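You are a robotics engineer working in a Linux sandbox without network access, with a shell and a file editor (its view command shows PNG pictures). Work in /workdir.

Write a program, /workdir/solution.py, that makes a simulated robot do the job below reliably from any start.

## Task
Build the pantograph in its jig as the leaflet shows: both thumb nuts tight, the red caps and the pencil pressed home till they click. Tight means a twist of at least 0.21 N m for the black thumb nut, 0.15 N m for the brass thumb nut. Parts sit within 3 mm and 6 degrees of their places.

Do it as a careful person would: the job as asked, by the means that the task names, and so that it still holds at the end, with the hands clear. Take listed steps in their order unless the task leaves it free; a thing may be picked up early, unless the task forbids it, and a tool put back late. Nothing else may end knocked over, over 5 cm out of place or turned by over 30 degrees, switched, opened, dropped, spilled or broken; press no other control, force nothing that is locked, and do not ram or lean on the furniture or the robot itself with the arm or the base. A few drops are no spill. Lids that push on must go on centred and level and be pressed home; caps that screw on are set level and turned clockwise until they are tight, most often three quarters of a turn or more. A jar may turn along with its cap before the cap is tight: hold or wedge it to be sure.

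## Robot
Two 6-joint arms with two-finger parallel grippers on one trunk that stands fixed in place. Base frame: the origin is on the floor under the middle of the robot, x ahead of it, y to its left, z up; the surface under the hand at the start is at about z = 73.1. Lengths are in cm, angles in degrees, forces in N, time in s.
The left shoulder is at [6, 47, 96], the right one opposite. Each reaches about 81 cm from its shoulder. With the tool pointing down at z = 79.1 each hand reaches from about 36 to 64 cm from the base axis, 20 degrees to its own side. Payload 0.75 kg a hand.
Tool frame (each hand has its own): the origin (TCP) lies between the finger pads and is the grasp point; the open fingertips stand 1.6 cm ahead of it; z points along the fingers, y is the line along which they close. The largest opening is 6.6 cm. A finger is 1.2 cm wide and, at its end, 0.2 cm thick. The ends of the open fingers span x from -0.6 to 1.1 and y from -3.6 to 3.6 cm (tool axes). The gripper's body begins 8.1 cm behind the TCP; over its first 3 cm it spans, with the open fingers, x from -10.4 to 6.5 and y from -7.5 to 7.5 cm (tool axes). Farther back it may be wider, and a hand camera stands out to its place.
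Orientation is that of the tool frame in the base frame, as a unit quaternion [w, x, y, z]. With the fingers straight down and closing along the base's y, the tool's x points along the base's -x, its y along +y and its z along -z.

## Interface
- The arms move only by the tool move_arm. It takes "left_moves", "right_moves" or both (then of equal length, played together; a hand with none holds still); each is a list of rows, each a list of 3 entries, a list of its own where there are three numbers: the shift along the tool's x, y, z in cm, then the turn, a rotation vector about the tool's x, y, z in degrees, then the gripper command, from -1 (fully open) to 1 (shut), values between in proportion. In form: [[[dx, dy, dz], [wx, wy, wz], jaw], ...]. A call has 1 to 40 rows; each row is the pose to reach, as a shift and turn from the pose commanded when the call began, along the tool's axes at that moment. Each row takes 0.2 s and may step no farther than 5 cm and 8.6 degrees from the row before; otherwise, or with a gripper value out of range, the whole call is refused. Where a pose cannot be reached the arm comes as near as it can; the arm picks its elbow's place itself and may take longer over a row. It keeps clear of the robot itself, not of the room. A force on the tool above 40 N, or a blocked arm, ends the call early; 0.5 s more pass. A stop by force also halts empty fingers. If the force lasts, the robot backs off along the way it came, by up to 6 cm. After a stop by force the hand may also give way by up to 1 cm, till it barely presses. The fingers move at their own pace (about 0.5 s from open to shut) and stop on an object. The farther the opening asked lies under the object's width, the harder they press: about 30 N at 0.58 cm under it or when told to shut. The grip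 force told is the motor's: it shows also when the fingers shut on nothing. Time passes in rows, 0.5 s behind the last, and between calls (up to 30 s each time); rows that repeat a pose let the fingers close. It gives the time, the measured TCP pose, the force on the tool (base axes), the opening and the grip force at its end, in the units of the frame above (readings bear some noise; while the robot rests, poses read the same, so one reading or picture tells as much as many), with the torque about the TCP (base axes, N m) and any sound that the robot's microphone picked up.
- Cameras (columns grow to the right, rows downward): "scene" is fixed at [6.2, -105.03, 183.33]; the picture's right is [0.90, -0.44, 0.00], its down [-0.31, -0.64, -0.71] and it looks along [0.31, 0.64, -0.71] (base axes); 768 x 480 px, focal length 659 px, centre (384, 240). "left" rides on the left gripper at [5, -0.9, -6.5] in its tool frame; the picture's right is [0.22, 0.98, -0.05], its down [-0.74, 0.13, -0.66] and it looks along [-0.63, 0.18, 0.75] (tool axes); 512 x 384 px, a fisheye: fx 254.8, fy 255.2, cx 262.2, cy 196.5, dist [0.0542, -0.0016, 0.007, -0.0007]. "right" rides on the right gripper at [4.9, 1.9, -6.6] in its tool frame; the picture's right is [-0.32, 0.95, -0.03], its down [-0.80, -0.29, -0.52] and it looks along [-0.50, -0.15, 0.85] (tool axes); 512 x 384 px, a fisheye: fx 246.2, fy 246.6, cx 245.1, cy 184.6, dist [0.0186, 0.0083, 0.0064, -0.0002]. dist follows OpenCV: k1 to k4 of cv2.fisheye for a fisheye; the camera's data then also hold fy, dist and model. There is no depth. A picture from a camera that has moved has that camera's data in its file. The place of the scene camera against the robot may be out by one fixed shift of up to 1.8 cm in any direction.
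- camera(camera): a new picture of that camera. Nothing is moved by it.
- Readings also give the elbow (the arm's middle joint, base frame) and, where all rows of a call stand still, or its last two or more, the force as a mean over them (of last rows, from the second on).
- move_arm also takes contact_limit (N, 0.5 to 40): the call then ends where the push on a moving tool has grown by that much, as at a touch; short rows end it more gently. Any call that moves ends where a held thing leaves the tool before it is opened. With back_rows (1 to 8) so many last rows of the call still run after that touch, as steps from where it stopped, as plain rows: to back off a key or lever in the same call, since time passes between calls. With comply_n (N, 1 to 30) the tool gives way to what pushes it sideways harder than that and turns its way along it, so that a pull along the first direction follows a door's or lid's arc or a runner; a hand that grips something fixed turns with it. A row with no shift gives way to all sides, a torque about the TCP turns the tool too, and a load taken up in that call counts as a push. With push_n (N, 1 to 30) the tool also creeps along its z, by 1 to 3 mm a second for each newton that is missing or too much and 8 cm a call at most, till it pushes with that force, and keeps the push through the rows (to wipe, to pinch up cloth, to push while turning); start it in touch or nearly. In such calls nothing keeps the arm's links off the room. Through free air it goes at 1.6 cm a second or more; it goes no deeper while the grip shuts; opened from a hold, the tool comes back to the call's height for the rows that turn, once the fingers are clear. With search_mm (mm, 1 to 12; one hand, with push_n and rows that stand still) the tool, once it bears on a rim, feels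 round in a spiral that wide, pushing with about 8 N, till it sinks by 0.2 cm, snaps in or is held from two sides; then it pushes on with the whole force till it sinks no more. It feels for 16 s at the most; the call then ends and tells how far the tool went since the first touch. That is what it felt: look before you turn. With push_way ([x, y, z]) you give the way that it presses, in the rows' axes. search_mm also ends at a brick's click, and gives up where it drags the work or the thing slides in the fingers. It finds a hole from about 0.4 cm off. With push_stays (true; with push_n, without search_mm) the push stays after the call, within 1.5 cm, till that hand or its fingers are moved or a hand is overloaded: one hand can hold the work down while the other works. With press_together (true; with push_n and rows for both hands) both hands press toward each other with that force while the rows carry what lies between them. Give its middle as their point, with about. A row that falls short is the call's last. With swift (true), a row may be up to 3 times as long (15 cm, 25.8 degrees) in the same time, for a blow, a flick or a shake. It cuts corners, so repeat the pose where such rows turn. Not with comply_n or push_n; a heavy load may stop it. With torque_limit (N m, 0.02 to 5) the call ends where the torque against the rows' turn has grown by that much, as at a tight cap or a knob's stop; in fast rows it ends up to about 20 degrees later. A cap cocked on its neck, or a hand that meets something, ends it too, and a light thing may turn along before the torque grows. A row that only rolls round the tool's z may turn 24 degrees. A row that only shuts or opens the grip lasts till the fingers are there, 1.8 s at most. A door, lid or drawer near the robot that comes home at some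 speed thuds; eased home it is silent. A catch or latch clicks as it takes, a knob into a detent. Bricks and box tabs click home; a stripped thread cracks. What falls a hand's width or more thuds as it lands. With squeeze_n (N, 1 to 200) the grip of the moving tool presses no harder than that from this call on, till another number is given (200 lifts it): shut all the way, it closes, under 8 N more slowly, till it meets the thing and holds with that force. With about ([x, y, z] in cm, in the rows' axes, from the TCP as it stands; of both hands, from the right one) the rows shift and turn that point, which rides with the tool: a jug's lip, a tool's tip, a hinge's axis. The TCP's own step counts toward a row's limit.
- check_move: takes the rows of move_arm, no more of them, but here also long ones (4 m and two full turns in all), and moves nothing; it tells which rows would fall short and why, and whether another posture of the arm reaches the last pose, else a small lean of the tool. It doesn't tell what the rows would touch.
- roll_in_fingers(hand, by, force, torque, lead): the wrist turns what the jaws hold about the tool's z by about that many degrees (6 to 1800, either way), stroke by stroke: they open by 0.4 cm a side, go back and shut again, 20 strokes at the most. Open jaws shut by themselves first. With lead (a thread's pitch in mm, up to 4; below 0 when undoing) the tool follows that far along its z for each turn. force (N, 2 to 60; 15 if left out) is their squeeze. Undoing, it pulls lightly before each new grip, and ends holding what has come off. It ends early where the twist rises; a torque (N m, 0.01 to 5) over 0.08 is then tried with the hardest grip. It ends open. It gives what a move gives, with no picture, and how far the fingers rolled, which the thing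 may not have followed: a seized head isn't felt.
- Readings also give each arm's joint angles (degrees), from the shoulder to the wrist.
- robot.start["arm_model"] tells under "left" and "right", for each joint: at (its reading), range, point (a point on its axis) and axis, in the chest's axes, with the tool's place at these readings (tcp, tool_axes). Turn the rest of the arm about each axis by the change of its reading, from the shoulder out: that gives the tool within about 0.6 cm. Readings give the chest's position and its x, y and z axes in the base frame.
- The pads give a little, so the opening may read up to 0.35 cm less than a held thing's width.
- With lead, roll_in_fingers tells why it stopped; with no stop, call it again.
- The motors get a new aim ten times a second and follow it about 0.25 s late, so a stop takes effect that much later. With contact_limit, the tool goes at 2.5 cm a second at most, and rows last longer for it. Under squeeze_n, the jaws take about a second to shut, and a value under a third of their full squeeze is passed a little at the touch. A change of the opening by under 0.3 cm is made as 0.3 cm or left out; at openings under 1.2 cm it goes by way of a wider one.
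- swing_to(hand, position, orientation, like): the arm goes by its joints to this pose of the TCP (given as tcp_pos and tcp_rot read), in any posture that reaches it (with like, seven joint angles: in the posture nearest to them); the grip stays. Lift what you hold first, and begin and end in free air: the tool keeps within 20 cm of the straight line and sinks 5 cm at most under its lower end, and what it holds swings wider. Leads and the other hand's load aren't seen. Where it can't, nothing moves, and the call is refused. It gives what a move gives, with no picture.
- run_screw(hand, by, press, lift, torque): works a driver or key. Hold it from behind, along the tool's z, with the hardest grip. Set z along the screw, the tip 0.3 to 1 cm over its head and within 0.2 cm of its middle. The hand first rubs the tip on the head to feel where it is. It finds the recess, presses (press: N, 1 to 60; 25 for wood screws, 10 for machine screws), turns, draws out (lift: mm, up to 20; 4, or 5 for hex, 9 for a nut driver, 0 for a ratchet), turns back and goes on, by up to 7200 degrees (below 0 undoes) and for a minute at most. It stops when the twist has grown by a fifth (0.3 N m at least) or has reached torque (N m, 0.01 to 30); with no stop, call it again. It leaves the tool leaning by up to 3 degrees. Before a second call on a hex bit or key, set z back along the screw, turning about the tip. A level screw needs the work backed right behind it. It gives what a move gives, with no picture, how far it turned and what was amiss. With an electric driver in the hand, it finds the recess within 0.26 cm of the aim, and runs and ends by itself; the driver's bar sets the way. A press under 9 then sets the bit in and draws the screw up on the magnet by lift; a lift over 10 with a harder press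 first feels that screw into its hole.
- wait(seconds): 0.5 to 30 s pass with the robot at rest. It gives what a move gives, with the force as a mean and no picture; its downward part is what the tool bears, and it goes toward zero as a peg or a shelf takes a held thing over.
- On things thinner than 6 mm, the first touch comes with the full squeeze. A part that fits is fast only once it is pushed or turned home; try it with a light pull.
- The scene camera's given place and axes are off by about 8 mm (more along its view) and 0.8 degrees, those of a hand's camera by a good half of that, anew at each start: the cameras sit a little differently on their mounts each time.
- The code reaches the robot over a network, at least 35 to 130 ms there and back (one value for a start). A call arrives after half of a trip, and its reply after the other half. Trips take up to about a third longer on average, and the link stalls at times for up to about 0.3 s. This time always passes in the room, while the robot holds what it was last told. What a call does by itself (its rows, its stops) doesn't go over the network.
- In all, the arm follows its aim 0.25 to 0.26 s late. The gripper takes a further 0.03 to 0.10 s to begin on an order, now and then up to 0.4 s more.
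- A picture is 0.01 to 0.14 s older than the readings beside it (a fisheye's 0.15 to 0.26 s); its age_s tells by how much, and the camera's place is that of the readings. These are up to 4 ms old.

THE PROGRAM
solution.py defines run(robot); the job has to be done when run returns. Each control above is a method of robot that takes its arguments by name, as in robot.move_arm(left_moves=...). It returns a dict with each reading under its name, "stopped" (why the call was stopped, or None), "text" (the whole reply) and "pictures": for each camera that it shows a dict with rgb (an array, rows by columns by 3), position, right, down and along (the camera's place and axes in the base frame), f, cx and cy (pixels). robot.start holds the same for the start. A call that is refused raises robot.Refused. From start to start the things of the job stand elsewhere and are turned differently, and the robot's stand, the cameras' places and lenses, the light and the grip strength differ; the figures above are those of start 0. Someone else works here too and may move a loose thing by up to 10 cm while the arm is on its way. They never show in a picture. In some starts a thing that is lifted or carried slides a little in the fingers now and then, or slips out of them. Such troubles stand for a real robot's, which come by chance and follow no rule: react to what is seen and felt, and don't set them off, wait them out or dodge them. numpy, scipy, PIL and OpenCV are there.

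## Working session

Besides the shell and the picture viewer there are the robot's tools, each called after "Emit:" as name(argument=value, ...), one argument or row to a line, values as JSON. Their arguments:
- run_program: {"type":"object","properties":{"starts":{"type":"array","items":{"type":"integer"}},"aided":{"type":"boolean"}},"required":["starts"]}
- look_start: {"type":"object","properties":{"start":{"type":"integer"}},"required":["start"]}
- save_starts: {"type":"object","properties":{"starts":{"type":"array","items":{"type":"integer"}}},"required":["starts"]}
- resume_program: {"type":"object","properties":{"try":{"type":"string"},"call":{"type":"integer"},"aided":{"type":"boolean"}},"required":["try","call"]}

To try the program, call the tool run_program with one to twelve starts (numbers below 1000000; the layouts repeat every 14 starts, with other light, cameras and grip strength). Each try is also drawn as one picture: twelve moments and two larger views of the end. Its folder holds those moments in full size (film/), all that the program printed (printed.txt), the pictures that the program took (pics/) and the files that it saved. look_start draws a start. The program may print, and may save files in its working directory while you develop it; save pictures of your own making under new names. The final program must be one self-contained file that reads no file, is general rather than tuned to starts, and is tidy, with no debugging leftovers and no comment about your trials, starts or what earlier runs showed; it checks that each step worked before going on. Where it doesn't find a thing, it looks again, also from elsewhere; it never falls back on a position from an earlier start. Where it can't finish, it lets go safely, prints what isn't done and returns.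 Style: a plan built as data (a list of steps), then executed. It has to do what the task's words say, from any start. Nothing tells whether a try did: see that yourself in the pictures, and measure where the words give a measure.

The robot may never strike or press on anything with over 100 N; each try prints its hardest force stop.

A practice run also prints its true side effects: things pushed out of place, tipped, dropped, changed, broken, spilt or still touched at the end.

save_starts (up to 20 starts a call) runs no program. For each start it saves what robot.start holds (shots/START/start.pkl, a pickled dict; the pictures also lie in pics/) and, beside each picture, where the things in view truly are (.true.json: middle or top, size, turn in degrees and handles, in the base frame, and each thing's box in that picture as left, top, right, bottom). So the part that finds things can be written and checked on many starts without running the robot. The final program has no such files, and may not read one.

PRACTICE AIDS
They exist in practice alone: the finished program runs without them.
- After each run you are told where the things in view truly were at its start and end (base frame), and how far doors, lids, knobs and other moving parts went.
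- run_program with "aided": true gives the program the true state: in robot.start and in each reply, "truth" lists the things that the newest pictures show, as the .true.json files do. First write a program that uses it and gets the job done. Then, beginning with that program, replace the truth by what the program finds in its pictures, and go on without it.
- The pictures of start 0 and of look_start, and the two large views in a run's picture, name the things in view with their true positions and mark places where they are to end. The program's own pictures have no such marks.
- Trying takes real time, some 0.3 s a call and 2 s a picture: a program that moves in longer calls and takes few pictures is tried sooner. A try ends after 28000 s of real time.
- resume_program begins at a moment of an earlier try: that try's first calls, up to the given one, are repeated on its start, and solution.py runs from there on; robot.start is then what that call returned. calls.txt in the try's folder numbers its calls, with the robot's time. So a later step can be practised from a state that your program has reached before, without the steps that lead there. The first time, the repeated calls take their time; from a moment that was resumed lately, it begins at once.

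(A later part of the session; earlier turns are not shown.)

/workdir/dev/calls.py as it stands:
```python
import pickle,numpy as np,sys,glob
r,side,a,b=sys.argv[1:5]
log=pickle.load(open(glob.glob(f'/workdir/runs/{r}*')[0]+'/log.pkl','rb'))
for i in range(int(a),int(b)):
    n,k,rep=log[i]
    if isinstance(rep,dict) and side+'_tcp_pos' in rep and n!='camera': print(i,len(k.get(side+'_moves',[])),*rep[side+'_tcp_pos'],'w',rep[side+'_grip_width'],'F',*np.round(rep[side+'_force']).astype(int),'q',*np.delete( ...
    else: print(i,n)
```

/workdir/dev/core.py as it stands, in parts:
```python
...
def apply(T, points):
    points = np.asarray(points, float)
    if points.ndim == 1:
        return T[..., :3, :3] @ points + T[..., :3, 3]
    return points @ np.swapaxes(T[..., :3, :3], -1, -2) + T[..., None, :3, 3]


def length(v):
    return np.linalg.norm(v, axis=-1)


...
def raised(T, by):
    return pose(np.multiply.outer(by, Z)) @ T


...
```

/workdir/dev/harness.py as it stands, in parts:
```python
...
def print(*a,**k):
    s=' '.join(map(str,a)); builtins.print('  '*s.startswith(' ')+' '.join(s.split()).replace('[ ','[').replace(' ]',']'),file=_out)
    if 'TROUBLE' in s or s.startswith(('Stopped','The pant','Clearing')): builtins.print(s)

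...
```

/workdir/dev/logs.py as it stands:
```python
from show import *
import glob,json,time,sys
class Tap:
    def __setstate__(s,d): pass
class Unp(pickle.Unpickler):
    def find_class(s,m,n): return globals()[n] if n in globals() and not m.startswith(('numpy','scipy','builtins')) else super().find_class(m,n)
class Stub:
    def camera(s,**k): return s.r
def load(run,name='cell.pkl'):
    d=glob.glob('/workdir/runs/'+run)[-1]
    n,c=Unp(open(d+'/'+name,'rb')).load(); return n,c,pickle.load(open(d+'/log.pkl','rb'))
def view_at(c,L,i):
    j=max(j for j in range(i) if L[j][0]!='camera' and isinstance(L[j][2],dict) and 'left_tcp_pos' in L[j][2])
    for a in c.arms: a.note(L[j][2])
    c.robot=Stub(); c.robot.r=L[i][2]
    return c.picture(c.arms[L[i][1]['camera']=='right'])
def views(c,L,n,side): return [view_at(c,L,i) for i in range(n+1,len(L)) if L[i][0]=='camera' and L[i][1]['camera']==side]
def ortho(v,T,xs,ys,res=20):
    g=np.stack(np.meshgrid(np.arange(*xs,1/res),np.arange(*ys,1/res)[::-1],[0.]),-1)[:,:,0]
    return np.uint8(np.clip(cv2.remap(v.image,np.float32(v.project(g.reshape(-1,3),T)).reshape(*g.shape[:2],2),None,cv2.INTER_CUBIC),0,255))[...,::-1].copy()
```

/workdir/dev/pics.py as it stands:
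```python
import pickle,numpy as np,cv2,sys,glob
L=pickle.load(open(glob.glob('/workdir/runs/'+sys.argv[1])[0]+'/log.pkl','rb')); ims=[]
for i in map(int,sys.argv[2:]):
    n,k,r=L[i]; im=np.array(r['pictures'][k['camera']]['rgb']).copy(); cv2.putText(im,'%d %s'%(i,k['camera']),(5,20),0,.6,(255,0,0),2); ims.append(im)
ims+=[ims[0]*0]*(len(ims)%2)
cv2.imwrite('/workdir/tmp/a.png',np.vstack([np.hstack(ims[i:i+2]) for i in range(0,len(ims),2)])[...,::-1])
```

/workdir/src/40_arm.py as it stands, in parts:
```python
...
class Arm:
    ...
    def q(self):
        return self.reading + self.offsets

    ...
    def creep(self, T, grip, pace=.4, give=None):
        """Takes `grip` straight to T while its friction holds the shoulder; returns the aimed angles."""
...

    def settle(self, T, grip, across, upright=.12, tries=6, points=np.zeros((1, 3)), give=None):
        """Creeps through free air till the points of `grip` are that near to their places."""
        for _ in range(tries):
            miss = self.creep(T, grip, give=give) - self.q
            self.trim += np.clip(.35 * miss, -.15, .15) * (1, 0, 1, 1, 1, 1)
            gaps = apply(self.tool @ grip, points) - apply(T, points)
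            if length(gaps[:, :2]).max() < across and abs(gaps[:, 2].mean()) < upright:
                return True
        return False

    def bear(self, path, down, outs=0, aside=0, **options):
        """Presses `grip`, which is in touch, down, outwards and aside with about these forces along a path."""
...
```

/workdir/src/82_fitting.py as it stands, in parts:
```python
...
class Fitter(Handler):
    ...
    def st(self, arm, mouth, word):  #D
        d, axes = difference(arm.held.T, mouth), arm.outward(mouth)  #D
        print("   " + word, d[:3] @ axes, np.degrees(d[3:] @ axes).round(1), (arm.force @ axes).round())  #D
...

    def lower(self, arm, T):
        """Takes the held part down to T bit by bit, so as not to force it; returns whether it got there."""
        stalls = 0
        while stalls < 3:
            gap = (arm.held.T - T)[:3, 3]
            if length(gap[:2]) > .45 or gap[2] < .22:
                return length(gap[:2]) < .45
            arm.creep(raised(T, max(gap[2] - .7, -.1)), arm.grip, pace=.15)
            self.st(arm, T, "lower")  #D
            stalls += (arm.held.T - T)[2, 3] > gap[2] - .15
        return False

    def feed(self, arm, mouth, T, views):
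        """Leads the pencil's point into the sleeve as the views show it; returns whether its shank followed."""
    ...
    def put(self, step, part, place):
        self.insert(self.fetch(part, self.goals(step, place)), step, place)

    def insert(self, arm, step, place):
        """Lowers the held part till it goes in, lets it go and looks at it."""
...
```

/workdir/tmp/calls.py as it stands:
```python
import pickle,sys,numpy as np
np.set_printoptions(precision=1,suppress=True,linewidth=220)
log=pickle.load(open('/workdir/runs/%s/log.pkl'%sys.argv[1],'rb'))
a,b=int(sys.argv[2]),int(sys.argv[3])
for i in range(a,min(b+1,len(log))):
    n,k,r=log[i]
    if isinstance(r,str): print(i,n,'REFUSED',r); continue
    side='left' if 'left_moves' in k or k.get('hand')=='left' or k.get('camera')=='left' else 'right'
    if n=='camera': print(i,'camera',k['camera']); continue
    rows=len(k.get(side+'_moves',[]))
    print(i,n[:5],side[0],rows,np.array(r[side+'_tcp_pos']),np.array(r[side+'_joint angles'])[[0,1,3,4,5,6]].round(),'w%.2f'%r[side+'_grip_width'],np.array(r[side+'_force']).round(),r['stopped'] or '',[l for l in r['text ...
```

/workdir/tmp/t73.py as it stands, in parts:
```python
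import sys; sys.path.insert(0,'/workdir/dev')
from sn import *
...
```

```bash
cd /workdir && python3 tmp/calls.py 071_start81 194 203; python3 tmp/calls.py 071_start87 330 345; cd dev; python3 sn.py 071_start81 "anchor bar" | cut -c1-300; python3 sn.py 071_start87 "pencil bar"
```

```text
194 move_ l 34 [71.  31.5 78.5] [15. 64. 41. -8. 52. 15.] w3.14 [-8.  4.  3.]  
195 camera left
196 move_ l 4 [71.  31.4 76.3] [15. 64. 45. -8. 45. 16.] w3.14 [16. -3. -2.]  
197 move_ l 1 [71.1 31.5 76.3] [15. 64. 45. -8. 45. 16.] w3.14 [-5.  2. -1.]  
198 move_ l 1 [71.4 31.3 76.4] [15. 64. 45. -8. 44. 16.] w3.14 [11. -3. -2.]  
199 move_ l 1 [71.2 31.4 76.2] [15. 64. 45. -8. 44. 16.] w3.14 [ 7. -1. -3.]  
200 move_ l 1 [71.4 31.3 76.9] [15. 64. 44. -8. 45. 16.] w3.14 [-7.  2. -1.]  
201 move_ l 2 [71.5 31.2 76.9] [15. 64. 44. -8. 44. 16.] w0.00 [10. -3. -1.]  
202 move_ l 2 [71.5 31.2 77. ] [15. 64. 44. -8. 45. 16.] w3.11 [-0. -1. -1.]  
203 move_ r 32 [ 33.9 -47.3 106.5] [ -1. -25. 115.   1.  76.   1.] w1.76 [6. 0. 4.]  
330 move_ l 12 [33.  -1.4 75.4] [62. 56. 59. -2. 65.  3.] w1.80 [ 2. -3.  2.]  
331 camera left
332 move_ l 4 [33.1 -1.4 74.6] [61. 56. 61. -1. 62.  3.] w1.80 [ 5. -8. -1.]  
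333 move_ l 1 [33.1 -1.4 74.5] [61. 56. 61. -2. 62.  3.] w1.80 [ 4. -7. -1.]  
334 move_ l 2 [33.2 -1.4 74.5] [61. 56. 61. -2. 62.  3.] w3.12 [ 6. -8. -2.]  
335 move_ l 7 [33.2 -1.2 76.8] [61. 56. 56. -2. 70.  3.] w3.12 [-3.  6. -2.]  
336 move_ l 29 [ 34.6  47.3 106.9] [  1. -25. 115.  -2.  73.   2.] w3.12 [ 6. -2.  3.]  
337 move_ r 25 [31.8  2.2 76.8] [ 67.  67.  35. -12.  90. 127.] w3.14 [ -6. -14.   3.]  
338 camera right
339 move_ r 5 [31.9  2.5 75.2] [ 67.  67.  38. -12.  85. 128.] w3.14 [ 6. 11. -1.]  
340 move_ r 2 [31.9  2.6 75. ] [ 67.  67.  38. -12.  84. 128.] w3.14 [ 4. 11.  0.]  
341 move_ r 2 [31.9  2.4 74.4] [ 67.  67.  39. -12.  83. 129.] w3.14 [ 5. 13. -1.]  
342 move_ r 1 [31.9  2.3 74.2] [ 67.  67.  40. -12.  83. 129.] w3.14 [ 5. 13. -3.]  
343 move_ r 1 [32.   2.5 74.8] [ 67.  67.  39. -13.  84. 129.] w3.14 [ -4. -11.  -0.]  
344 move_ r 2 [32.   2.5 74.8] [ 67.  67.  39. -13.  83. 129.] w0.00 [ 8. 16.  1.]  
345 move_ r 2 [32.   2.6 74.9] [ 67.  67.  38. -13.  84. 129.] w3.19 [-2. -5.  0.]  
23 n195 grasp  0.88 | 24 n213 grasp  0.88 | 25 n230 grasp  0.87 | 26 n242 in_hand  0.81 | 27 n242 in_hand  0.81 | 28 n257 in_hand  0.78 | 29 n257 in_hand  0.78 | 30 n261 in_hand  0.77 | 31 n261 in_hand  0.77 | 32 n273 in_hand  0.79 | 33 n273 in_hand  0.79 | 34 n289 in_hand  0.75 | 35 n289 in_hand  0
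41 n322 grasp  0.92 | 42 n331 in_hand  0.82 | 43 n331 in_hand  0.82 | 44 n338 grasp  0.88 | 45 n355 grasp  0.87 | 46 n365 in_hand  0.82 | 47 n365 in_hand  0.82 | 48 n378 inspect  0.82
```

```bash
cd /workdir && sed -n '/ anchor bar .\x27anchor/,/short bar .\x27tracer/p' runs/071_start81/trace.txt | cut -c1-100 | sed -n 4,30p; grep -n "settle(" src/*.py | grep -v "^src/40" | grep "if \|return\|= " | cut -c1-140; grep -c "does not go in" runs/0[3-7]*/trace.txt | grep -v ":0"
```

```text
  picked left w 1.79/1.85 m 0.87 lean 29 [0.13 0. -0.44] [0.26 -0. -0.16]
  grip [0.12 0.01 0.05 -0.39 0.01 -0.15] m 0.79 [-40.8 61. 44.3 -2.6 50.2 5.4] 0
  settled [-0.05 -0.07 0.5] [-0.1 3.4 -0.1] [-7. 1. -1.]
  pecked [-0.24 -0.03 -0.58] [-0.1 3. 0.] [10. 0. -2.]
  pecked [-0.13 0.04 -0.65] [0. 2.6 0.1] [11. -0. -2.]
  lower [0.04 0.08 0.61] [0.1 1.1 0.3] [15. 1. 2.]
  lower [0.1 0.07 0.59] [-0.2 0.1 0.2] [4. -1. 8.]
  lower [0.13 0.1 0.59] [0.4 -0.8 0.1] [4. 1. 7.]
  lower [0.14 0.09 0.6] [0.1 -1.8 0.2] [6. 1. 6.]
  grip [0.03 -0.03 -0. 0.25 4.93 -0.13] m 0.76 [-40.5 61.2 44.1 -3.2 50.4 6.] 0
  grip [-0.05 0.02 -0.02 -0.02 0.06 -0.08] m 0.76 [-40.6 58.4 50.3 -4.3 43.7 7.1] 0
  settled [-0.11 0.01 0.29] [-0. 5.3 -0.1] [-3. 1. -3.]
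  pecked [-0.18 0.05 -0.4] [0. 4.7 0.1] [12. 1. -2.]
  pecked [-0.18 0.04 -0.5] [0.1 4.5 0.1] [-3. -0. -2.]
  lower [0.03 -0.06 0.65] [-0.1 2.2 -0.2] [15. 1. -0.]
  lower [0.12 -0.03 0.62] [0. 0.7 0.] [4. 1. 6.]
  lower [0.17 0.01 0.62] [-0.1 -1. 0.1] [4. 0. 7.]
  lower [0.19 0.02 0.63] [0. -2.3 0.2] [1. 1. 6.]
  grip [0.02 -0.03 -0.03 0.43 3.24 0.23] m 0.78 [-40.6 58.4 50. -3.8 43.8 6.4] 0
  settled [-0.05 0. 0.55] [-0.3 8.5 0.3] [-7. 0. -2.]
  pecked [-0.2 0.03 -0.37] [-0. 7.8 0.2] [9. 0. -2.]
  pecked [-0.16 0.08 -0.79] [0.1 7. 0.3] [13. 1. -1.]
  lower [0.06 -0.01 0.63] [0. 4.5 -0.1] [12. -1. 1.]
  lower [0.11 0.01 0.6] [-0.1 2.8 -0.1] [3. -0. 6.]
  lower [0.13 0.01 0.6] [0.2 0.9 -0.2] [2. 1. 5.]
  lower [0.14 0.02 0.57] [-0. -1. -0.1] [2. 0. 6.]
  grip [-0.01 0.02 -0.04 0.25 1.69 -0.13] m 0.74 [-40.5 57. 53.5 -4. 40. 6.4] 0
src/82_fitting.py:99:            arm.settle(raised(spot, .7 if part.name in TIGHT else .3), arm.grip, .08, .2, points=ends)
runs/034_start15/trace.txt:1
runs/037_start34/trace.txt:3
runs/056_start2/trace.txt:1
runs/058_start33/trace.txt:1
runs/062_start60/trace.txt:2
runs/071_start81/trace.txt:1
```

```bash
cd /workdir && cat > tmp/e.py <<'EOF'
import sys; sys.path.insert(0,'/workdir/dev')
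from ed import *
put('src/40_arm.py','''
    def settle(self, T, grip, across, upright=.12, tries=6, points=np.zeros((1, 3)), give=None):
        """Creeps through free air till the points of `grip` are that near their places, or at last nearly so."""
        for lenience in [1] * (tries - 1) + [1.6, 2, 2.4, 2.8, 3.2]:
            miss = self.creep(T, grip, give=give) - self.q
            self.trim += np.clip(.35 * miss, -.15, .15) * (1, 0, 1, 1, 1, 1)
            gaps = (apply(self.tool @ grip, points) - apply(T, points)) / lenience
            if length(gaps[:, :2]).max() < across and abs(gaps[:, 2].mean()) < upright:
                return
        print("   unsettled", gaps * lenience, self.q.round())  #D
''')
put('src/82_fitting.py','''
    def lower(self, arm, T):
        """Takes the held part down to T bit by bit, so as not to force it; returns whether it may be let go."""
        stalls = 0
        while stalls < 3:
            gap = (arm.held.T - T)[:3, 3]
            if length(gap[:2]) > .45 or gap[2] < .22:
                return length(gap[:2]) < .45
            arm.creep(raised(T, max(gap[2] - .7, -.1)), arm.grip, pace=.15)
            self.st(arm, T, "lower")  #D
            stalls += (arm.held.T - T)[2, 3] > gap[2] - .15
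        return gap[2] < .7 and arm.held.name.endswith("bar")
''')
EOF
python3 tmp/e.py; dev/mk.sh dev/x9.py
```

```text
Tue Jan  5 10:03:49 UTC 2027
```

Emit:
run_program(
  starts=[90,91,92,93,94,95,96,97,100,103],
)

```text
start 90: the program ran to its end; ended at 1730 s after 756 calls; force stops 0; side effects: none; picture: runs/074_start90/film.png
truly, at the start (base frame, cm): anchor block middle [61.2, -28.2, 74.5], turned 138.0 degrees; tracer pin middle [60.3, -40.1, 74.8], turned -66.0 degrees; pivot pin middle [43.7, -32.0, 74.8], turned 98.0 degrees; pivot pin middle [46.3, -38.7, 74.8], turned -134.0 degrees; pivot pin middle [49.0, -41.3, 74.8], turned 143.0 degrees; anchor bar middle [52.8, 40.9, 74.0], turned 165.0 degrees; pencil bar middle [51.9, 35.5, 74.8], turned 166.0 degrees; short bar middle [44.6, 32.2, 74.0], turned 179.0 degrees; short bar middle [43.1, 27.1, 74.0], turned 176.0 degrees; black thumb nut middle [65.5, -33.5, 73.8], turned 69.0 degrees; brass thumb nut middle [58.6, -33.7, 73.8], turned -96.0 degrees; pivot cap middle [49.0, -29.7, 73.7], turned 141.0 degrees; pivot cap middle [50.2, -36.5, 73.7], turned -127.0 degrees; pivot cap middle [55.1, -43.4, 73.7], turned 96.0 degrees; green pencil middle [66.7, -37.6, 77.9], turned -159.0 degrees; parts board middle [56.1, -35.0, 75.0], turned -69.0 degrees
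truly, at the end (base frame, cm): anchor block middle [46.1, 14.7, 74.8], turned 88.0 degrees; tracer pin middle [45.4, -3.6, 75.1], turned -6.0 degrees; anchor bar middle [56.7, 5.1, 75.1], turned -43.0 degrees; pencil bar middle [55.9, -13.3, 76.5], turned -143.0 degrees; short bar middle [51.1, 0.8, 75.7], turned 38.0 degrees; short bar middle [50.7, -8.5, 75.1], turned -42.0 degrees; black thumb nut middle [46.1, 14.7, 76.2], turned -111.0 degrees; brass thumb nut middle [45.4, -3.6, 76.8], turned -19.0 degrees; pivot cap middle [67.2, -4.5, 76.8], turned 49.0 degrees; pivot cap middle [56.6, 5.1, 76.8], turned 164.0 degrees; pivot cap middle [55.9, -13.3, 76.8], turned 127.0 degrees; green pencil middle [44.6, -22.0, 77.8], turned -118.0 degrees; parts board middle [51.9, 33.0, 73.0], turned -102.0 degrees; parts board middle [56.1, -34.8, 75.0], turned -68.0 degrees
The pantograph is built.

start 91: the program ran to its end; ended at 1713 s after 819 calls; force stops 0; side effects: none; picture: runs/074_start91/film.png
truly, at the start (base frame, cm): anchor block middle [65.0, -32.8, 75.0], turned -22.0 degrees; tracer pin middle [62.5, -47.2, 75.2], turned -77.0 degrees; pivot pin middle [47.6, -38.6, 75.3], turned 178.0 degrees; pivot pin middle [51.6, -46.3, 75.3], turned 76.0 degrees; pivot pin middle [53.3, -50.6, 75.3], turned -142.0 degrees; anchor bar middle [40.1, 34.7, 74.4], turned 177.0 degrees; pencil bar middle [40.2, 30.9, 75.2], turned 177.0 degrees; short bar middle [32.4, 25.5, 74.4], turned 0.0 degrees; short bar middle [32.9, 20.6, 74.4], turned -8.0 degrees; black thumb nut middle [68.0, -41.7, 74.2], turned 131.0 degrees; brass thumb nut middle [60.2, -40.9, 74.2], turned -113.0 degrees; pivot cap middle [53.1, -37.3, 74.2],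 turned 94.0 degrees; pivot cap middle [53.2, -41.9, 74.2], turned 13.0 degrees; pivot cap middle [56.1, -48.9, 74.2], turned 153.0 degrees; green pencil middle [69.1, -45.7, 78.3], turned -167.0 degrees; parts board middle [40.4, 27.7, 73.5], turned -94.0 degrees
truly, at the end (base frame, cm): anchor block middle [43.1, 9.7, 75.3], turned 93.0 degrees; tracer pin middle [44.2, -8.2, 75.6], turned -1.0 degrees; anchor bar middle [54.3, 1.4, 75.5], turned -37.0 degrees; pencil bar middle [55.4, -16.4, 76.9], turned -137.0 degrees; short bar middle [49.2, -3.4, 76.1], turned -137.0 degrees; short bar middle [49.8, -12.4, 75.5], turned 144.0 degrees; black thumb nut middle [43.1, 9.7, 76.6], turned 106.0 degrees; brass thumb nut middle [44.2, -8.2, 77.2], turned 50.0 degrees; pivot cap middle [65.5, -7.0, 77.2], turned 27.0 degrees; pivot cap middle [54.3, 1.3, 77.2], turned -23.0 degrees; pivot cap middle [55.4, -16.5, 77.2], turned -160.0 degrees; green pencil middle [45.3, -26.0, 78.2], turned -151.0 degrees; parts board middle [40.4, 27.7, 73.5], turned -94.0 degrees; parts board middle [59.0, -41.8, 75.4], turned -78.0 degrees
The pantograph is built.

start 92: the program ran to its end; ended at 1435 s after 657 calls; force stops 1, the hardest at 41 N; side effects: none; picture: runs/074_start92/film.png
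truly, at the start (base frame, cm): anchor block middle [67.6, -36.5, 74.8], turned -82.0 degrees; tracer pin middle [60.6, -45.4, 75.0], turned -106.0 degrees; pivot pin middle [53.0, -33.8, 75.1], turned -115.0 degrees; pivot pin middle [50.9, -39.1, 75.1], turned 3.0 degrees; pivot pin middle [52.5, -41.8, 75.1], turned -105.0 degrees; anchor bar middle [51.4, 40.8, 74.4], turned -175.0 degrees; pencil bar middle [52.5, 36.1, 75.1], turned -171.0 degrees; short bar middle [46.5, 29.6, 74.4], turned -3.0 degrees; short bar middle [47.5, 24.7, 74.4], turned -174.0 degrees; black thumb nut middle [67.0, -43.2, 74.1], turned -151.0 degrees; brass thumb nut middle [60.5, -39.8, 74.1], turned -21.0 degrees; pivot cap middle [58.0, -34.5, 74.0], turned 38.0 degrees; pivot cap middle [57.0, -37.3, 74.0], turned 61.0 degrees; pivot cap middle [55.9, -45.6, 74.0], turned 136.0 degrees; green pencil middle [66.6, -47.1, 77.9], turned 164.0 degrees; parts board middle [60.3, -39.3, 75.2], turned -106.0 degrees
truly, at the end (base frame, cm): anchor block middle [46.5, 13.8, 75.1], turned -91.0 degrees; tracer pin middle [46.1, -2.9, 75.3], turned -91.0 degrees; pivot pin middle [55.9, -11.5, 75.4], turned -71.0 degrees; anchor bar middle [56.3, 5.2, 75.3], turned -41.0 degrees; pencil bar middle [55.9, -11.6, 76.6], turned -141.0 degrees; short bar middle [51.2, 1.2, 75.9], turned -141.0 degrees; short bar middle [51.0, -7.2, 75.3], turned -42.0 degrees; black thumb nut middle [67.0, -43.2, 74.1], turned -151.0 degrees; brass thumb nut middle [60.5, -39.8, 74.1], turned -21.0 degrees; pivot cap middle [66.0, -3.4, 76.9], turned 118.0 degrees; pivot cap middle [56.3, 5.3, 76.9], turned -177.0 degrees; pivot cap middle [55.9, -11.5, 77.0], turned 169.0 degrees; green pencil middle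 [66.6, -47.1, 77.9], turned 164.0 degrees; parts board middle [53.4, 33.8, 73.4], turned -81.0 degrees; parts board middle [60.3, -39.3, 75.2], turned -106.0 degrees
   TROUBLE ['apex'] the red cap is not where it was
   TROUBLE ['right'] the red cap does not sit as it should
   TROUBLE ['right'] no grasp takes the red cap to its place
   TROUBLE ['right'] the red cap is nowhere to be seen
   TROUBLE ['right'] the red cap is nowhere to be seen
   TROUBLE ['right'] the red cap is nowhere to be seen
   TROUBLE ['right'] the red cap is nowhere to be seen
   TROUBLE ['right'] the red cap is nowhere to be seen
   TROUBLE ['right'] the red cap is nowhere to be seen
Stopped: the red cap is nowhere to be seen

start 93: the program ran to its end; ended at 1890 s after 856 calls; force stops 0; side effects: none; picture: runs/074_start93/film.png
truly, at the start (base frame, cm): anchor block middle [46.3, -32.0, 74.1], turned 160.0 degrees; tracer pin middle [36.3, -39.4, 74.4], turned -125.0 degrees; pivot pin middle [35.4, -23.0, 74.4], turned 37.0 degrees; pivot pin middle [31.0, -30.4, 74.4], turned -125.0 degrees; pivot pin middle [27.6, -33.5, 74.4], turned -100.0 degrees; anchor bar middle [49.7, 36.3, 74.0], turned 164.0 degrees; pencil bar middle [49.8, 30.6, 74.6], turned 163.0 degrees; short bar middle [41.2, 28.6, 74.0], turned -10.0 degrees; short bar middle [41.2, 23.9, 74.0], turned 161.0 degrees; black thumb nut middle [42.4, -38.1, 73.5], turned -73.0 degrees; brass thumb nut middle [40.2, -32.9, 73.5], turned -109.0 degrees; pivot cap middle [38.5, -26.0, 73.4], turned 167.0 degrees; pivot cap middle [34.3, -31.9, 73.4], turned -137.0 degrees; pivot cap middle [30.9, -36.6, 73.4], turned -78.0 degrees; green pencil middle [41.2, -42.9, 77.1], turned 145.0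 degrees; parts board middle [38.0, -33.8, 74.5], turned -125.0 degrees
truly, at the end (base frame, cm): anchor block middle [44.2, 8.6, 74.4], turned 95.0 degrees; tracer pin middle [45.6, -7.4, 74.7], turned -88.0 degrees; anchor bar middle [54.5, 1.4, 74.6], turned -35.0 degrees; pencil bar middle [55.9, -14.5, 75.9], turned -135.0 degrees; short bar middle [50.1, -2.9, 75.2], turned -135.0 degrees; short bar middle [50.7, -10.9, 74.6], turned -35.0 degrees; black thumb nut middle [44.2, 8.6, 75.6], turned -22.0 degrees; brass thumb nut middle [45.6, -7.4, 76.2], turned -19.0 degrees; pivot cap middle [64.6, -5.7, 76.1], turned -99.0 degrees; pivot cap middle [54.4, 1.5, 76.1], turned -30.0 degrees; pivot cap middle [55.8, -14.5, 76.1], turned -68.0 degrees; green pencil middle [47.1, -23.3, 77.1], turned 175.0 degrees; parts board middle [37.9, -33.8, 74.5], turned -125.0 degrees; parts board middle [48.9, 29.4, 73.0], turned -103.0 degrees
   TROUBLE ['anchor'] the anchor block does not go in
   TROUBLE ['apex', 'pencil'] the pencil bar slipped from the fingers
The pantograph is built.

start 94: the program ran to its end; ended at 1657 s after 768 calls; force stops 0; side effects: none; picture: runs/074_start94/film.png
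truly, at the start (base frame, cm): anchor block middle [72.1, -30.3, 74.6], turned -92.0 degrees; tracer pin middle [69.1, -42.8, 74.9], turned 103.0 degrees; pivot pin middle [53.7, -33.5, 75.0], turned 35.0 degrees; pivot pin middle [55.8, -37.7, 75.0], turned -71.0 degrees; pivot pin middle [58.4, -44.2, 75.0], turned -104.0 degrees; anchor bar middle [53.8, 41.6, 74.2], turned 18.0 degrees; pencil bar middle [55.0, 36.5, 75.0], turned -163.0 degrees; short bar middle [49.7, 29.5, 74.2], turned 13.0 degrees; short bar middle [51.4, 24.8, 74.2], turned 19.0 degrees; black thumb nut middle [74.9, -36.0, 73.9], turned -179.0 degrees; brass thumb nut middle [66.8, -36.1, 73.9], turned 70.0 degrees; pivot cap middle [60.2, -34.3, 73.8], turned 16.0 degrees; pivot cap middle [60.9, -39.7, 73.8], turned 72.0 degrees; pivot cap middle [64.4, -45.1, 73.8], turned -125.0 degrees; green pencil middle [75.7, -40.8, 78.1], turned -164.0 degrees; parts board middle [65.2, -37.2, 75.1], turned -74.0 degrees
truly, at the end (base frame, cm): anchor block middle [44.5, 12.2, 75.0], turned -86.0 degrees; tracer pin middle [46.1, -6.2, 75.3], turned -177.0 degrees; anchor bar middle [56.3, 3.9, 75.2], turned -35.0 degrees; pencil bar middle [57.9, -14.6, 76.6], turned -135.0 degrees; short bar middle [51.2, -1.1, 75.9], turned -135.0 degrees; short bar middle [52.0, -10.4, 75.2], turned 145.0 degrees; black thumb nut middle [44.5, 12.2, 76.3], turned -138.0 degrees; brass thumb nut middle [46.1, -6.2, 77.0], turned 41.0 degrees; pivot cap middle [68.1, -4.3, 77.0], turned 110.0 degrees; pivot cap middle [56.3, 4.0, 77.0], turned -171.0 degrees; pivot cap middle [57.9, -14.5, 77.0], turned -110.0 degrees; green pencil middle [47.7, -24.8, 78.0], turned -132.0 degrees; parts board middle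 [56.5, 34.2, 73.2], turned -73.0 degrees
   TROUBLE ['tracer', 'right'] the short bar does not sit as it should
The pantograph is built.

start 95: the program ran to its end; ended at 1682 s after 758 calls; force stops 0; side effects: none; picture: runs/074_start95/film.png
truly, at the start (base frame, cm): anchor block middle [52.0, -32.8, 74.5], turned -82.0 degrees; tracer pin middle [49.0, -42.7, 74.8], turned 95.0 degrees; pivot pin middle [37.2, -33.4, 74.8], turned 135.0 degrees; pivot pin middle [39.7, -38.0, 74.8], turned -46.0 degrees; pivot pin middle [39.6, -43.3, 74.8], turned 36.0 degrees; anchor bar middle [71.9, 31.9, 74.3], turned 178.0 degrees; pencil bar middle [70.8, 28.1, 75.0], turned 178.0 degrees; short bar middle [65.7, 23.2, 74.3], turned -8.0 degrees; short bar middle [64.5, 18.9, 74.3], turned -15.0 degrees; black thumb nut middle [54.9, -38.8, 73.8], turned -80.0 degrees; brass thumb nut middle [48.3, -38.5, 73.8], turned 26.0 degrees; pivot cap middle [41.4, -33.6, 73.8], turned -92.0 degrees; pivot cap middle [43.3, -39.3, 73.8], turned 64.0 degrees; pivot cap middle [43.1, -44.1, 73.8], turned -60.0 degrees; green pencil middle [55.3, -42.1, 77.7], turned -175.0 degrees; parts board middle [46.5, -37.0, 75.0], turned -85.0 degrees
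truly, at the end (base frame, cm): anchor block middle [47.6, 11.7, 74.8], turned -96.0 degrees; tracer pin middle [46.0, -5.2, 75.1], turned 171.0 degrees; pivot pin middle [55.1, -14.6, 75.1], turned 57.0 degrees; anchor bar middle [56.8, 2.2, 75.1], turned -46.0 degrees; pencil bar middle [55.2, -14.6, 76.3], turned -146.0 degrees; short bar middle [51.4, -1.4, 75.6], turned -146.0 degrees; short bar middle [50.5, -9.9, 75.1], turned -46.0 degrees; black thumb nut middle [47.6, 11.7, 76.1], turned 12.0 degrees; brass thumb nut middle [46.0, -5.2, 76.7], turned 63.0 degrees; pivot cap middle [66.0, -7.1, 76.6], turned 10.0 degrees; pivot cap middle [56.8, 2.2, 76.6], turned 11.0 degrees; pivot cap middle [55.1, -14.6, 76.6], turned -36.0 degrees; green pencil middle [44.4, -22.0, 77.6], turned -162.0 degrees; parts board middle [46.4, -37.0, 75.0], turned -85.0 degrees
   TROUBLE ['anchor', 'apex'] the fingers missed the anchor bar
   TROUBLE ['pencil'] the pencil does not sit as it should
The pantograph is built.

start 96: the program ran to its end; ended at 1722 s after 785 calls; force stops 0; side effects: none; picture: runs/074_start96/film.png
truly, at the start (base frame, cm): anchor block middle [65.8, -32.2, 75.4], turned 66.0 degrees; tracer pin middle [60.3, -45.6, 75.7], turned 85.0 degrees; pivot pin middle [49.3, -32.9, 75.7], turned -114.0 degrees; pivot pin middle [50.6, -40.4, 75.7], turned -156.0 degrees; pivot pin middle [47.4, -42.7, 75.7], turned 139.0 degrees; anchor bar middle [45.3, 41.6, 74.9], turned 8.0 degrees; pencil bar middle [46.3, 37.3, 75.7], turned -170.0 degrees; short bar middle [39.0, 30.2, 74.9], turned -163.0 degrees; short bar middle [39.4, 25.1, 74.9], turned 27.0 degrees; black thumb nut middle [64.7, -41.3, 74.6], turned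 76.0 degrees; brass thumb nut middle [59.3, -37.4, 74.6], turned 119.0 degrees; pivot cap middle [55.3, -35.1, 74.6], turned -74.0 degrees; pivot cap middle [56.1, -39.0, 74.6], turned -39.0 degrees; pivot cap middle [53.9, -43.4, 74.6], turned 49.0 degrees; green pencil middle [68.7, -46.5, 78.8], turned 33.0 degrees; parts board middle [58.8, -39.0, 75.9], turned -95.0 degrees
truly, at the end (base frame, cm): anchor block middle [42.1, 12.6, 75.7], turned 96.0 degrees; tracer pin middle [44.0, -6.0, 76.0], turned -177.0 degrees; pivot pin middle [56.1, -14.1, 76.1], turned 166.0 degrees; anchor bar middle [54.1, 4.4, 76.0], turned -34.0 degrees; pencil bar middle [56.1, -14.0, 77.4], turned -134.0 degrees; short bar middle [49.0, -0.8, 76.6], turned 46.0 degrees; short bar middle [50.0, -10.1, 76.0], turned 146.0 degrees; black thumb nut middle [42.1, 12.6, 77.1], turned 109.0 degrees; brass thumb nut middle [44.0, -6.0, 77.8], turned -3.0 degrees; pivot cap middle [66.2, -3.6, 77.7], turned 37.0 degrees; pivot cap middle [54.1, 4.5, 77.7], turned -75.0 degrees; pivot cap middle [56.1, -14.1, 77.7], turned 79.0 degrees; green pencil middle [46.0, -24.3, 78.8], turned 58.0 degrees; parts board middle [46.1, 34.0, 73.9], turned -84.0 degrees; parts board middle [58.7, -38.9, 75.9], turned -95.0 degrees
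   TROUBLE ['pencil'] the pencil does not sit as it should
The pantograph is built.

start 97: the program ran to its end; ended at 1574 s after 714 calls; force stops 0; side effects: none; picture: runs/074_start97/film.png
truly, at the start (base frame, cm): anchor block middle [63.1, -37.7, 74.9], turned -148.0 degrees; tracer pin middle [58.3, -48.6, 75.1], turned -92.0 degrees; pivot pin middle [48.8, -38.3, 75.2], turned 164.0 degrees; pivot pin middle [45.8, -41.1, 75.2], turned -68.0 degrees; pivot pin middle [46.9, -46.2, 75.2], turned 179.0 degrees; anchor bar middle [51.2, 38.3, 74.3], turned 178.0 degrees; pencil bar middle [50.7, 32.4, 75.0], turned 176.0 degrees; short bar middle [44.7, 28.5, 74.3], turned 171.0 degrees; short bar middle [45.0, 23.1, 74.3], turned -19.0 degrees; black thumb nut middle [65.2, -44.7, 74.1], turned 96.0 degrees; brass thumb nut middle [56.3, -42.1, 74.1], turned -13.0 degrees; pivot cap middle [51.6, -36.3, 74.1], turned 85.0 degrees; pivot cap middle [51.3, -39.9, 74.1], turned -7.0 degrees; pivot cap middle [51.0, -45.5, 74.1], turned 120.0 degrees; green pencil middle [65.1, -48.8, 78.2], turned 178.0 degrees; parts board middle [56.5, -42.3, 75.3], turned -92.0 degrees
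truly, at the end (base frame, cm): anchor block middle [46.2, 12.8, 75.2], turned -95.0 degrees; tracer pin middle [44.9, -5.2, 75.5], turned -7.0 degrees; pivot pin middle [54.8, -15.0, 75.5], turned -154.0 degrees; anchor bar middle [56.3, 3.0, 75.4], turned -45.0 degrees; pencil bar middle [54.8, -15.0, 76.8], turned -144.0 degrees; short bar middle [50.5, -1.1, 76.0], turned 36.0 degrees; short bar middle [49.8, -10.0, 75.4], turned 136.0 degrees; black thumb nut middle [46.2, 12.8, 76.5], turned -140.0 degrees; brass thumb nut middle [44.9, -5.2, 77.1], turned 96.0 degrees; pivot cap middle [66.2, -6.8, 77.1], turned -136.0 degrees; pivot cap middle [56.2, 3.0, 77.1], turned 125.0 degrees; pivot cap middle [54.8, -15.0, 77.1], turned 127.0 degrees; green pencil middle [43.5, -23.2, 78.1], turned -144.0 degrees; parts board middle [56.3, -42.2, 75.3], turned -92.0 degrees; parts board middle [51.4, 30.8, 73.4], turned -91.0 degrees
The pantograph is built.

start 100: the program ran to its end; ended at 1228 s after 559 calls; force stops 0; side effects: none; picture: runs/074_start100/film.png
truly, at the start (base frame, cm): anchor block middle [72.4, -33.1, 74.6], turned -126.0 degrees; tracer pin middle [64.0, -43.3, 74.8], turned 71.0 degrees; pivot pin middle [58.9, -31.7, 74.9], turned 148.0 degrees; pivot pin middle [56.5, -32.9, 74.9], turned 11.0 degrees; pivot pin middle [54.4, -37.7, 74.9], turned -144.0 degrees; anchor bar middle [37.9, 40.2, 74.3], turned 179.0 degrees; pencil bar middle [39.0, 33.6, 75.0], turned -171.0 degrees; short bar middle [34.3, 28.6, 74.3], turned 15.0 degrees; short bar middle [36.4, 24.0, 74.3], turned -161.0 degrees; black thumb nut middle [69.0, -41.1, 73.9], turned -176.0 degrees; brass thumb nut middle [66.1, -38.1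, 73.9], turned -10.0 degrees; pivot cap middle [62.3, -32.7, 73.8], turned -97.0 degrees; pivot cap middle [58.9, -35.9, 73.8], turned -167.0 degrees; pivot cap middle [57.3, -41.3, 73.8], turned -101.0 degrees; green pencil middle [70.0, -45.6, 77.7], turned 159.0 degrees; parts board middle [40.9, 33.7, 73.3], turned -72.0 degrees
truly, at the end (base frame, cm): anchor block middle [46.3, 17.1, 74.9], turned -87.0 degrees; tracer pin middle [47.2, 0.2, 75.1], turned 92.0 degrees; pivot pin middle [67.7, 1.3, 75.2], turned -117.0 degrees; pivot pin middle [56.9, 9.2, 75.2], turned 106.0 degrees; pivot pin middle [57.7, -7.9, 75.2], turned -145.0 degrees; anchor bar middle [56.9, 9.2, 75.2], turned -36.0 degrees; pencil bar middle [58.0, -7.4, 77.8], turned -138.0 degrees; short bar middle [52.0, 4.7, 75.7], turned -137.0 degrees; short bar middle [52.4, -3.9, 75.1], turned -38.0 degrees; black thumb nut middle [69.0, -41.1, 73.9], turned -176.0 degrees; brass thumb nut middle [66.1, -38.1, 73.9], turned -9.0 degrees; pivot cap middle [67.8, 1.5, 76.9], turned -84.0 degrees; pivot cap middle [58.9, -36.0, 73.8], turned -167.0 degrees; pivot cap middle [57.3, -41.4, 73.8], turned -100.0 degrees; green pencil middle [31.5, -2.1, 73.2], turned 149.0 degrees; parts board middle [40.9, 33.7, 73.3], turned -72.0 degrees
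   TROUBLE ['apex'] the red cap does not sit as it should
   TROUBLE ['apex'] no grasp takes the red cap to its place
   TROUBLE ['apex'] no grasp takes the red cap to its place
   TROUBLE ['apex'] no grasp takes the red cap to its place
   TROUBLE ['apex'] no grasp takes the red cap to its place
   TROUBLE ['apex'] no grasp takes the red cap to its place
   TROUBLE ['apex'] no grasp takes the red cap to its place
   TROUBLE ['apex'] no grasp takes the red cap to its place
Stopped: no grasp takes the red cap to its place

start 103: the program ran to its end; ended at 2191 s after 987 calls; force stops 0; side effects: none; picture: runs/074_start103/film.png
truly, at the start (base frame, cm): anchor block middle [63.4, -32.1, 74.6], turned 23.0 degrees; tracer pin middle [57.6, -41.7, 74.9], turned 0.0 degrees; pivot pin middle [46.9, -28.0, 74.9], turned -27.0 degrees; pivot pin middle [48.9, -34.7, 74.9], turned 133.0 degrees; pivot pin middle [48.4, -40.5, 74.9], turned -147.0 degrees; anchor bar middle [46.7, 41.0, 74.2], turned 21.0 degrees; pencil bar middle [46.4, 36.6, 74.9], turned -160.0 degrees; short bar middle [42.2, 28.9, 74.2], turned -160.0 degrees; short bar middle [43.3, 23.6, 74.2], turned -149.0 degrees; black thumb nut middle [63.5, -38.7, 73.9], turned -85.0 degrees; brass thumb nut middle [56.6, -38.3, 73.9], turned 110.0 degrees; pivot cap middle [51.4, -27.9, 73.8], turned 17.0 degrees; pivot cap middle [52.8, -33.6, 73.8], turned -42.0 degrees; pivot cap middle [52.9, -42.0, 73.8], turned 163.0 degrees; green pencil middle [64.2, -42.1, 77.8], turned 177.0 degrees; parts board middle [56.0, -35.6, 75.0], turned -93.0 degrees
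truly, at the end (base frame, cm): anchor block middle [45.3, 16.4, 74.9], turned 92.0 degrees; tracer pin middle [46.1, -1.2, 75.2], turned -1.0 degrees; anchor bar middle [56.2, 8.1, 75.1], turned -38.0 degrees; pencil bar middle [57.0, -9.4, 76.5], turned -137.0 degrees; short bar middle [51.1, 3.4, 75.7], turned 43.0 degrees; short bar middle [51.5, -5.3, 75.1], turned 143.0 degrees; black thumb nut middle [45.3, 16.4, 76.2], turned -74.0 degrees; brass thumb nut middle [46.1, -1.2, 76.8], turned 91.0 degrees; pivot cap middle [67.0, -0.2, 76.8], turned -57.0 degrees; pivot cap middle [56.1, 8.1, 76.8], turned 75.0 degrees; pivot cap middle [56.9, -9.4, 76.8], turned -170.0 degrees; green pencil middle [46.9, -18.6, 77.8], turned -175.0 degrees; parts board middle [49.1, 33.5, 73.2], turned -76.0 degrees; parts board middle [56.1, -35.6, 75.0], turned -93.0 degrees
   TROUBLE ['apex'] the red cap is not where it was
   TROUBLE ['tracer'] the brass thumb nut is not where it was
   TROUBLE ['pencil'] the pencil does not sit as it should
The pantograph is built.
```

```bash
cd /workdir
sed -n '/ red cap .\x27right/,$p' runs/074_start92/trace.txt | cut -c1-170 | head -34; sed -n '/ pencil bar .\x27apex/,$p' runs/074_start100/trace.txt | cut -c1-150 | head -50
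```

```text
444 red cap ['right']
  picked right w 1.38/1.52 m 0.84 lean 15 [-0.03 -0.02 0.85] [0.04 0.02 0.89]
  grip [-0.02 0.01 0.05 -1.07 -2.25 0.26] m 0.74 [35.6 54.1 52.5 0.2 61.3 -0.2] 0
  settled [-0.15 -0.02 0.45] [0.2 -1. -0.2] [10. -0. -0.]
  pecked [-0.18 -0. -0.19] [0.2 -1.5 -0.1] [10. -1. -1.]
  pecked [-0.21 0.01 -0.63] [0.2 -1.8 -0.1] [10. -0. -0.]
  seated True 0.80 78 [0.01 -0.01 0.03 1.35 -2.07 0.55]
  touch right [35.8 55.1 53.6 -0.1 56.8 0.2] [0.06 0.04 -0.04]
  F5 0.0 0.0 [0.01 0.05 -0.08] [13. 1. 10.]
  F10 -0.1 -0.0 [-0.11 0.14 -0.13] [9. 1. 15.]
  F14 1.5 -0.1 [-0.17 0.1 -0.17] [11. 0. 19.]
  F18 4.1 -0.2 [-0.03 0.11 -0.2] [10. -1. 22.]
  F22 4.6 -0.2 [-0.02 0.07 -0.22] [2. 1. 26.]
  F26 4.9 -0.3 [-0.03 0.06 -0.23] [-4. 1. 30.]
  F29 5.4 -0.3 [-0.04 0.06 -0.24] [1. 1. 32.]
  [473] move_arm: stopped in row 3 (right hand): the force on the tool passed its limit at 41 N (the readings are from after the stop); the commanded pose is now the meas
  F32 6.0 -0.4 [0.02 0.14 -0.06] [-5. 1. 5.]
  seated True 0.82 72 [-0. -0.03 0.15 1.06 -1.62 -1.23]
  TROUBLE ['right'] the red cap does not sit as it should
  seated False 0.00 0 [0. 0. 0.1 0. 0. 0.]
  TROUBLE ['right'] no grasp takes the red cap to its place
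  TROUBLE ['right'] the red cap is nowhere to be seen
  TROUBLE ['right'] the red cap is nowhere to be seen
  TROUBLE ['right'] the red cap is nowhere to be seen
  TROUBLE ['right'] the red cap is nowhere to be seen
  TROUBLE ['right'] the red cap is nowhere to be seen
  TROUBLE ['right'] the red cap is nowhere to be seen
Stopped: the red cap is nowhere to be seen
Not done: red cap at right, brass thumb nut at tracer, black thumb nut at anchor, pencil at pencil
cpu 119 calls 657
380 pencil bar ['apex', 'pencil']
  picked left w 1.77/1.87 m 0.91 lean 5 [-0.05 -0. 0.5] [-0.01 -0. 0.4]
  picked right w 1.80/1.87 m 0.85 lean 20 [-0.02 0. 0.45] [0.04 0. 0.4]
  grip [-0.03 -0.01 -0.12 0.18 0.09 0.38] m 0.82 [36. 61.2 40. 2.2 61.6 -6.5] 0
  settled [-0.16 0. 0.17] [0. 2.3 -0.2] [-7. 0. -3.]
  pecked [-0.28 0.05 -0.65] [-0. 2.1 0.2] [17. 0. -2.]
  pecked [0.2 -0.01 0.02] [0.1 1.1 0.2] [-10. 1. -1.]
  settled [-0.02 -0.02 0.25] [0. 1.9 0.3] [-9. -0. -3.]
  pecked [0.03 -0.03 0.14] [0.1 1.7 -0.] [4. 0. -0.]
  pecked [-0.21 -0.07 -0.88] [-0. 1.7 -0.2] [17. -0. -2.]
  lower [-0.02 -0.1 -0.08] [-0.2 0.6 -0.1] [18. -1. -0.]
  seated True 0.83 298 [0.06 -0.09 0.03 -0.17 0.09 -0.13]
420 red cap ['apex']
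  picked right w 1.46/1.55 m 0.81 lean 54 [0.06 -0.17 0.9] [0.05 -0.15 0.98]
  picked left w 1.43/1.55 m 0.62 lean 65 [-0.01 -0. 1.14] [-0. -0. 1.09]
  over 0.74 0.56 [0.02 -0.05 1.04] [-37. 70. 42. -0. 4. -1.] [-0.22 -0. 1.34] [-1. 0.8 0.7] [-17. 0. 5.]
  over 0.71 0.52 [0. -0.04 1.04] [-37. 70. 42. 4. 3. -4.] [0.04 0. 1.79] [0.5 -0.5 0.5] [15. -2. -4.]
  seated True 0.78 81 [0.04 -0.1 -0. -0.35 -1.66 0.37]
  picked right w 0.59/0.69 m 0.72 lean 65 [0.26 0.36 7.43] [0.28 0.43 7.16]
  prod [37.7 64.4 41.1 -0.6 9.1 0.3] [0.01 0.07 -0.14 -0.65 0.75 0.46] 0.76 0.74
  landed [0.12 0.08 0.11] [0.1 -6.1 0.6] [14. 0. -2.]
  F5 0.0 0.0 [0.12 0.07 0.07] [7. 0. 6.]
  F10 -1.7 -0.0 [0.01 0.03 -0.08] [4. -0. 14.]
  F14 -1.8 -0.1 [-0.03 0.1 -0.14] [7. -0. 16.]
  F18 -1.5 -0.1 [-2.6 0.09 -6.32] [-3. 0. 5.]
  unsettled [[0.05 0.09 0.55]] [60. 38. 88. -1. 39. 1.]
  seated True 0.77 85 [0.35 0.33 0.3 -6.12 0.6 0.2]
  TROUBLE ['apex'] the red cap does not sit as it should
  seated True 0.80 128 [0.31 0.35 0.16 -5.11 0.94 1.5]
  TROUBLE ['apex'] no grasp takes the red cap to its place
  seated True 0.78 130 [0.35 0.3 0.13 -6.9 1.06 1.91]
  TROUBLE ['apex'] no grasp takes the red cap to its place
  seated True 0.81 127 [0.29 0.33 0.17 -6.72 1.15 5.12]
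  TROUBLE ['apex'] no grasp takes the red cap to its place
  seated True 0.80 128 [0.31 0.32 0.16 -6.56 1.18 6.11]
  TROUBLE ['apex'] no grasp takes the red cap to its place
  seated True 0.80 130 [0.32 0.33 0.15 -5.86 0.96 2.03]
  TROUBLE ['apex'] no grasp takes the red cap to its place
  seated True 0.78 125 [0.32 0.34 0.15 -6.24 0.59 -0.27]
  TROUBLE ['apex'] no grasp takes the red cap to its place
  seated True 0.79 124 [0.33 0.31 0.13 -5.64 1.43 2.34]
  TROUBLE ['apex'] no grasp takes the red cap to its place
Stopped: no grasp takes the red cap to its place
Not done: red cap at apex, red cap at left, red cap at right, brass thumb nut at tracer, black thumb nut at anchor, pencil at pencil
cpu 53 calls 559
```

```bash
cd /workdir && grep "\[473\]" runs/074_start92/trace.txt | cut -c150-600; python3 tmp/calls.py 074_start92 473 492 | cut -c1-130; python3 dev/pics.py 074_start92 $(python3 tmp/calls.py 074_start92 473 500 | grep camera | sed -n 3,6p | cut -d' ' -f1); cd dev; python3 sn.py 074_start92 "red cap" | cut -c1-900
```

```text
 pose is now the measured one []
473 move_ r 6 [ 56.1 -11.1  79.4] [35. 55. 54.  1. 56.  3.] w0.06 [-5. -2.  5.] stopped in row 3 (right hand): the force on the to
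474 move_ r 8 [ 56.3 -11.   82.3] [35. 54. 49.  1. 63.  4.] w0.00 [-1. -1. -5.]  
475 camera left
476 camera right
477 move_ r 3 [ 56.5 -10.8  88.1] [35. 50. 46.  1. 68.  4.] w0.00 [ 2. -0. -5.]  
478 swing r 0 [ 56.5 -10.8  88.2] [35. 50. 46.  1. 68.  4.] w0.00 [-2. -1. -2.]  
479 move_ r 12 [ 52.5 -11.7  81.5] [ 41.  45.  70. -15.  50.  34.] w0.00 [1. 1. 4.]  
480 camera right
481 move_ r 18 [ 55.5 -15.9  80.9] [ 19.  56.  58.  44.  69. -54.] w0.00 [2. 0. 3.]  
482 camera right
483 move_ r 17 [ 54.8 -12.8  82.2] [ 35.  64.  28.   0.  88. -36.] w0.00 [3. 3. 3.]  
484 camera right
485 move_ l 3 [54.8 -0.5 88.5] [ 32.  53.  61.  79.  45. -75.] w0.00 [12. -8. -5.]  
486 swing l 0 [54.6 -0.4 88.3] [ 32.  53.  61.  78.  45. -74.] w0.00 [ 4. -4. -2.]  
487 move_ l 28 [ 34.5  46.8 106.4] [  0. -24. 115.  -0.  73.  -3.] w0.00 [7. 0. 4.]  
488 move_ r 7 [ 52.4 -14.7  91. ] [ 34.  54.  32.   3.  98. -16.] w0.00 [-3. -2. -4.]  
489 camera right
490 move_ r 18 [42.5 -2.7 86.7] [ 61.  52.  51. -34.  80.  94.] w0.00 [ 0. -0.  4.]  
491 camera right
492 move_ r 11 [50.  -8.6 89.8] [41. 43. 56. -0. 70. 82.] w0.00 [-4. -4. -1.]  
45 n353 grasp NO  0.09 | 46 n364 grasp  0.78 | 47 n374 in_hand  0.69 | 48 n374 in_hand  0.57 | 49 n393 inspect  0.78 | 50 n404 inspect  0.74 | 51 n406 grasp  0.86 | 52 n419 in_hand  0.67 | 53 n419 in_hand  0.66 | 54 n432 inspect  0.81 | 55 n444 inspect  0.81 | 56 n447 grasp  0.84 | 57 n455 in_hand  0.75 | 58 n455 in_hand  0.75 | 59 n462 inspect  0.80 | 60 n476 inspect  0.82 | 61 n484 inspect NO  0.00
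```

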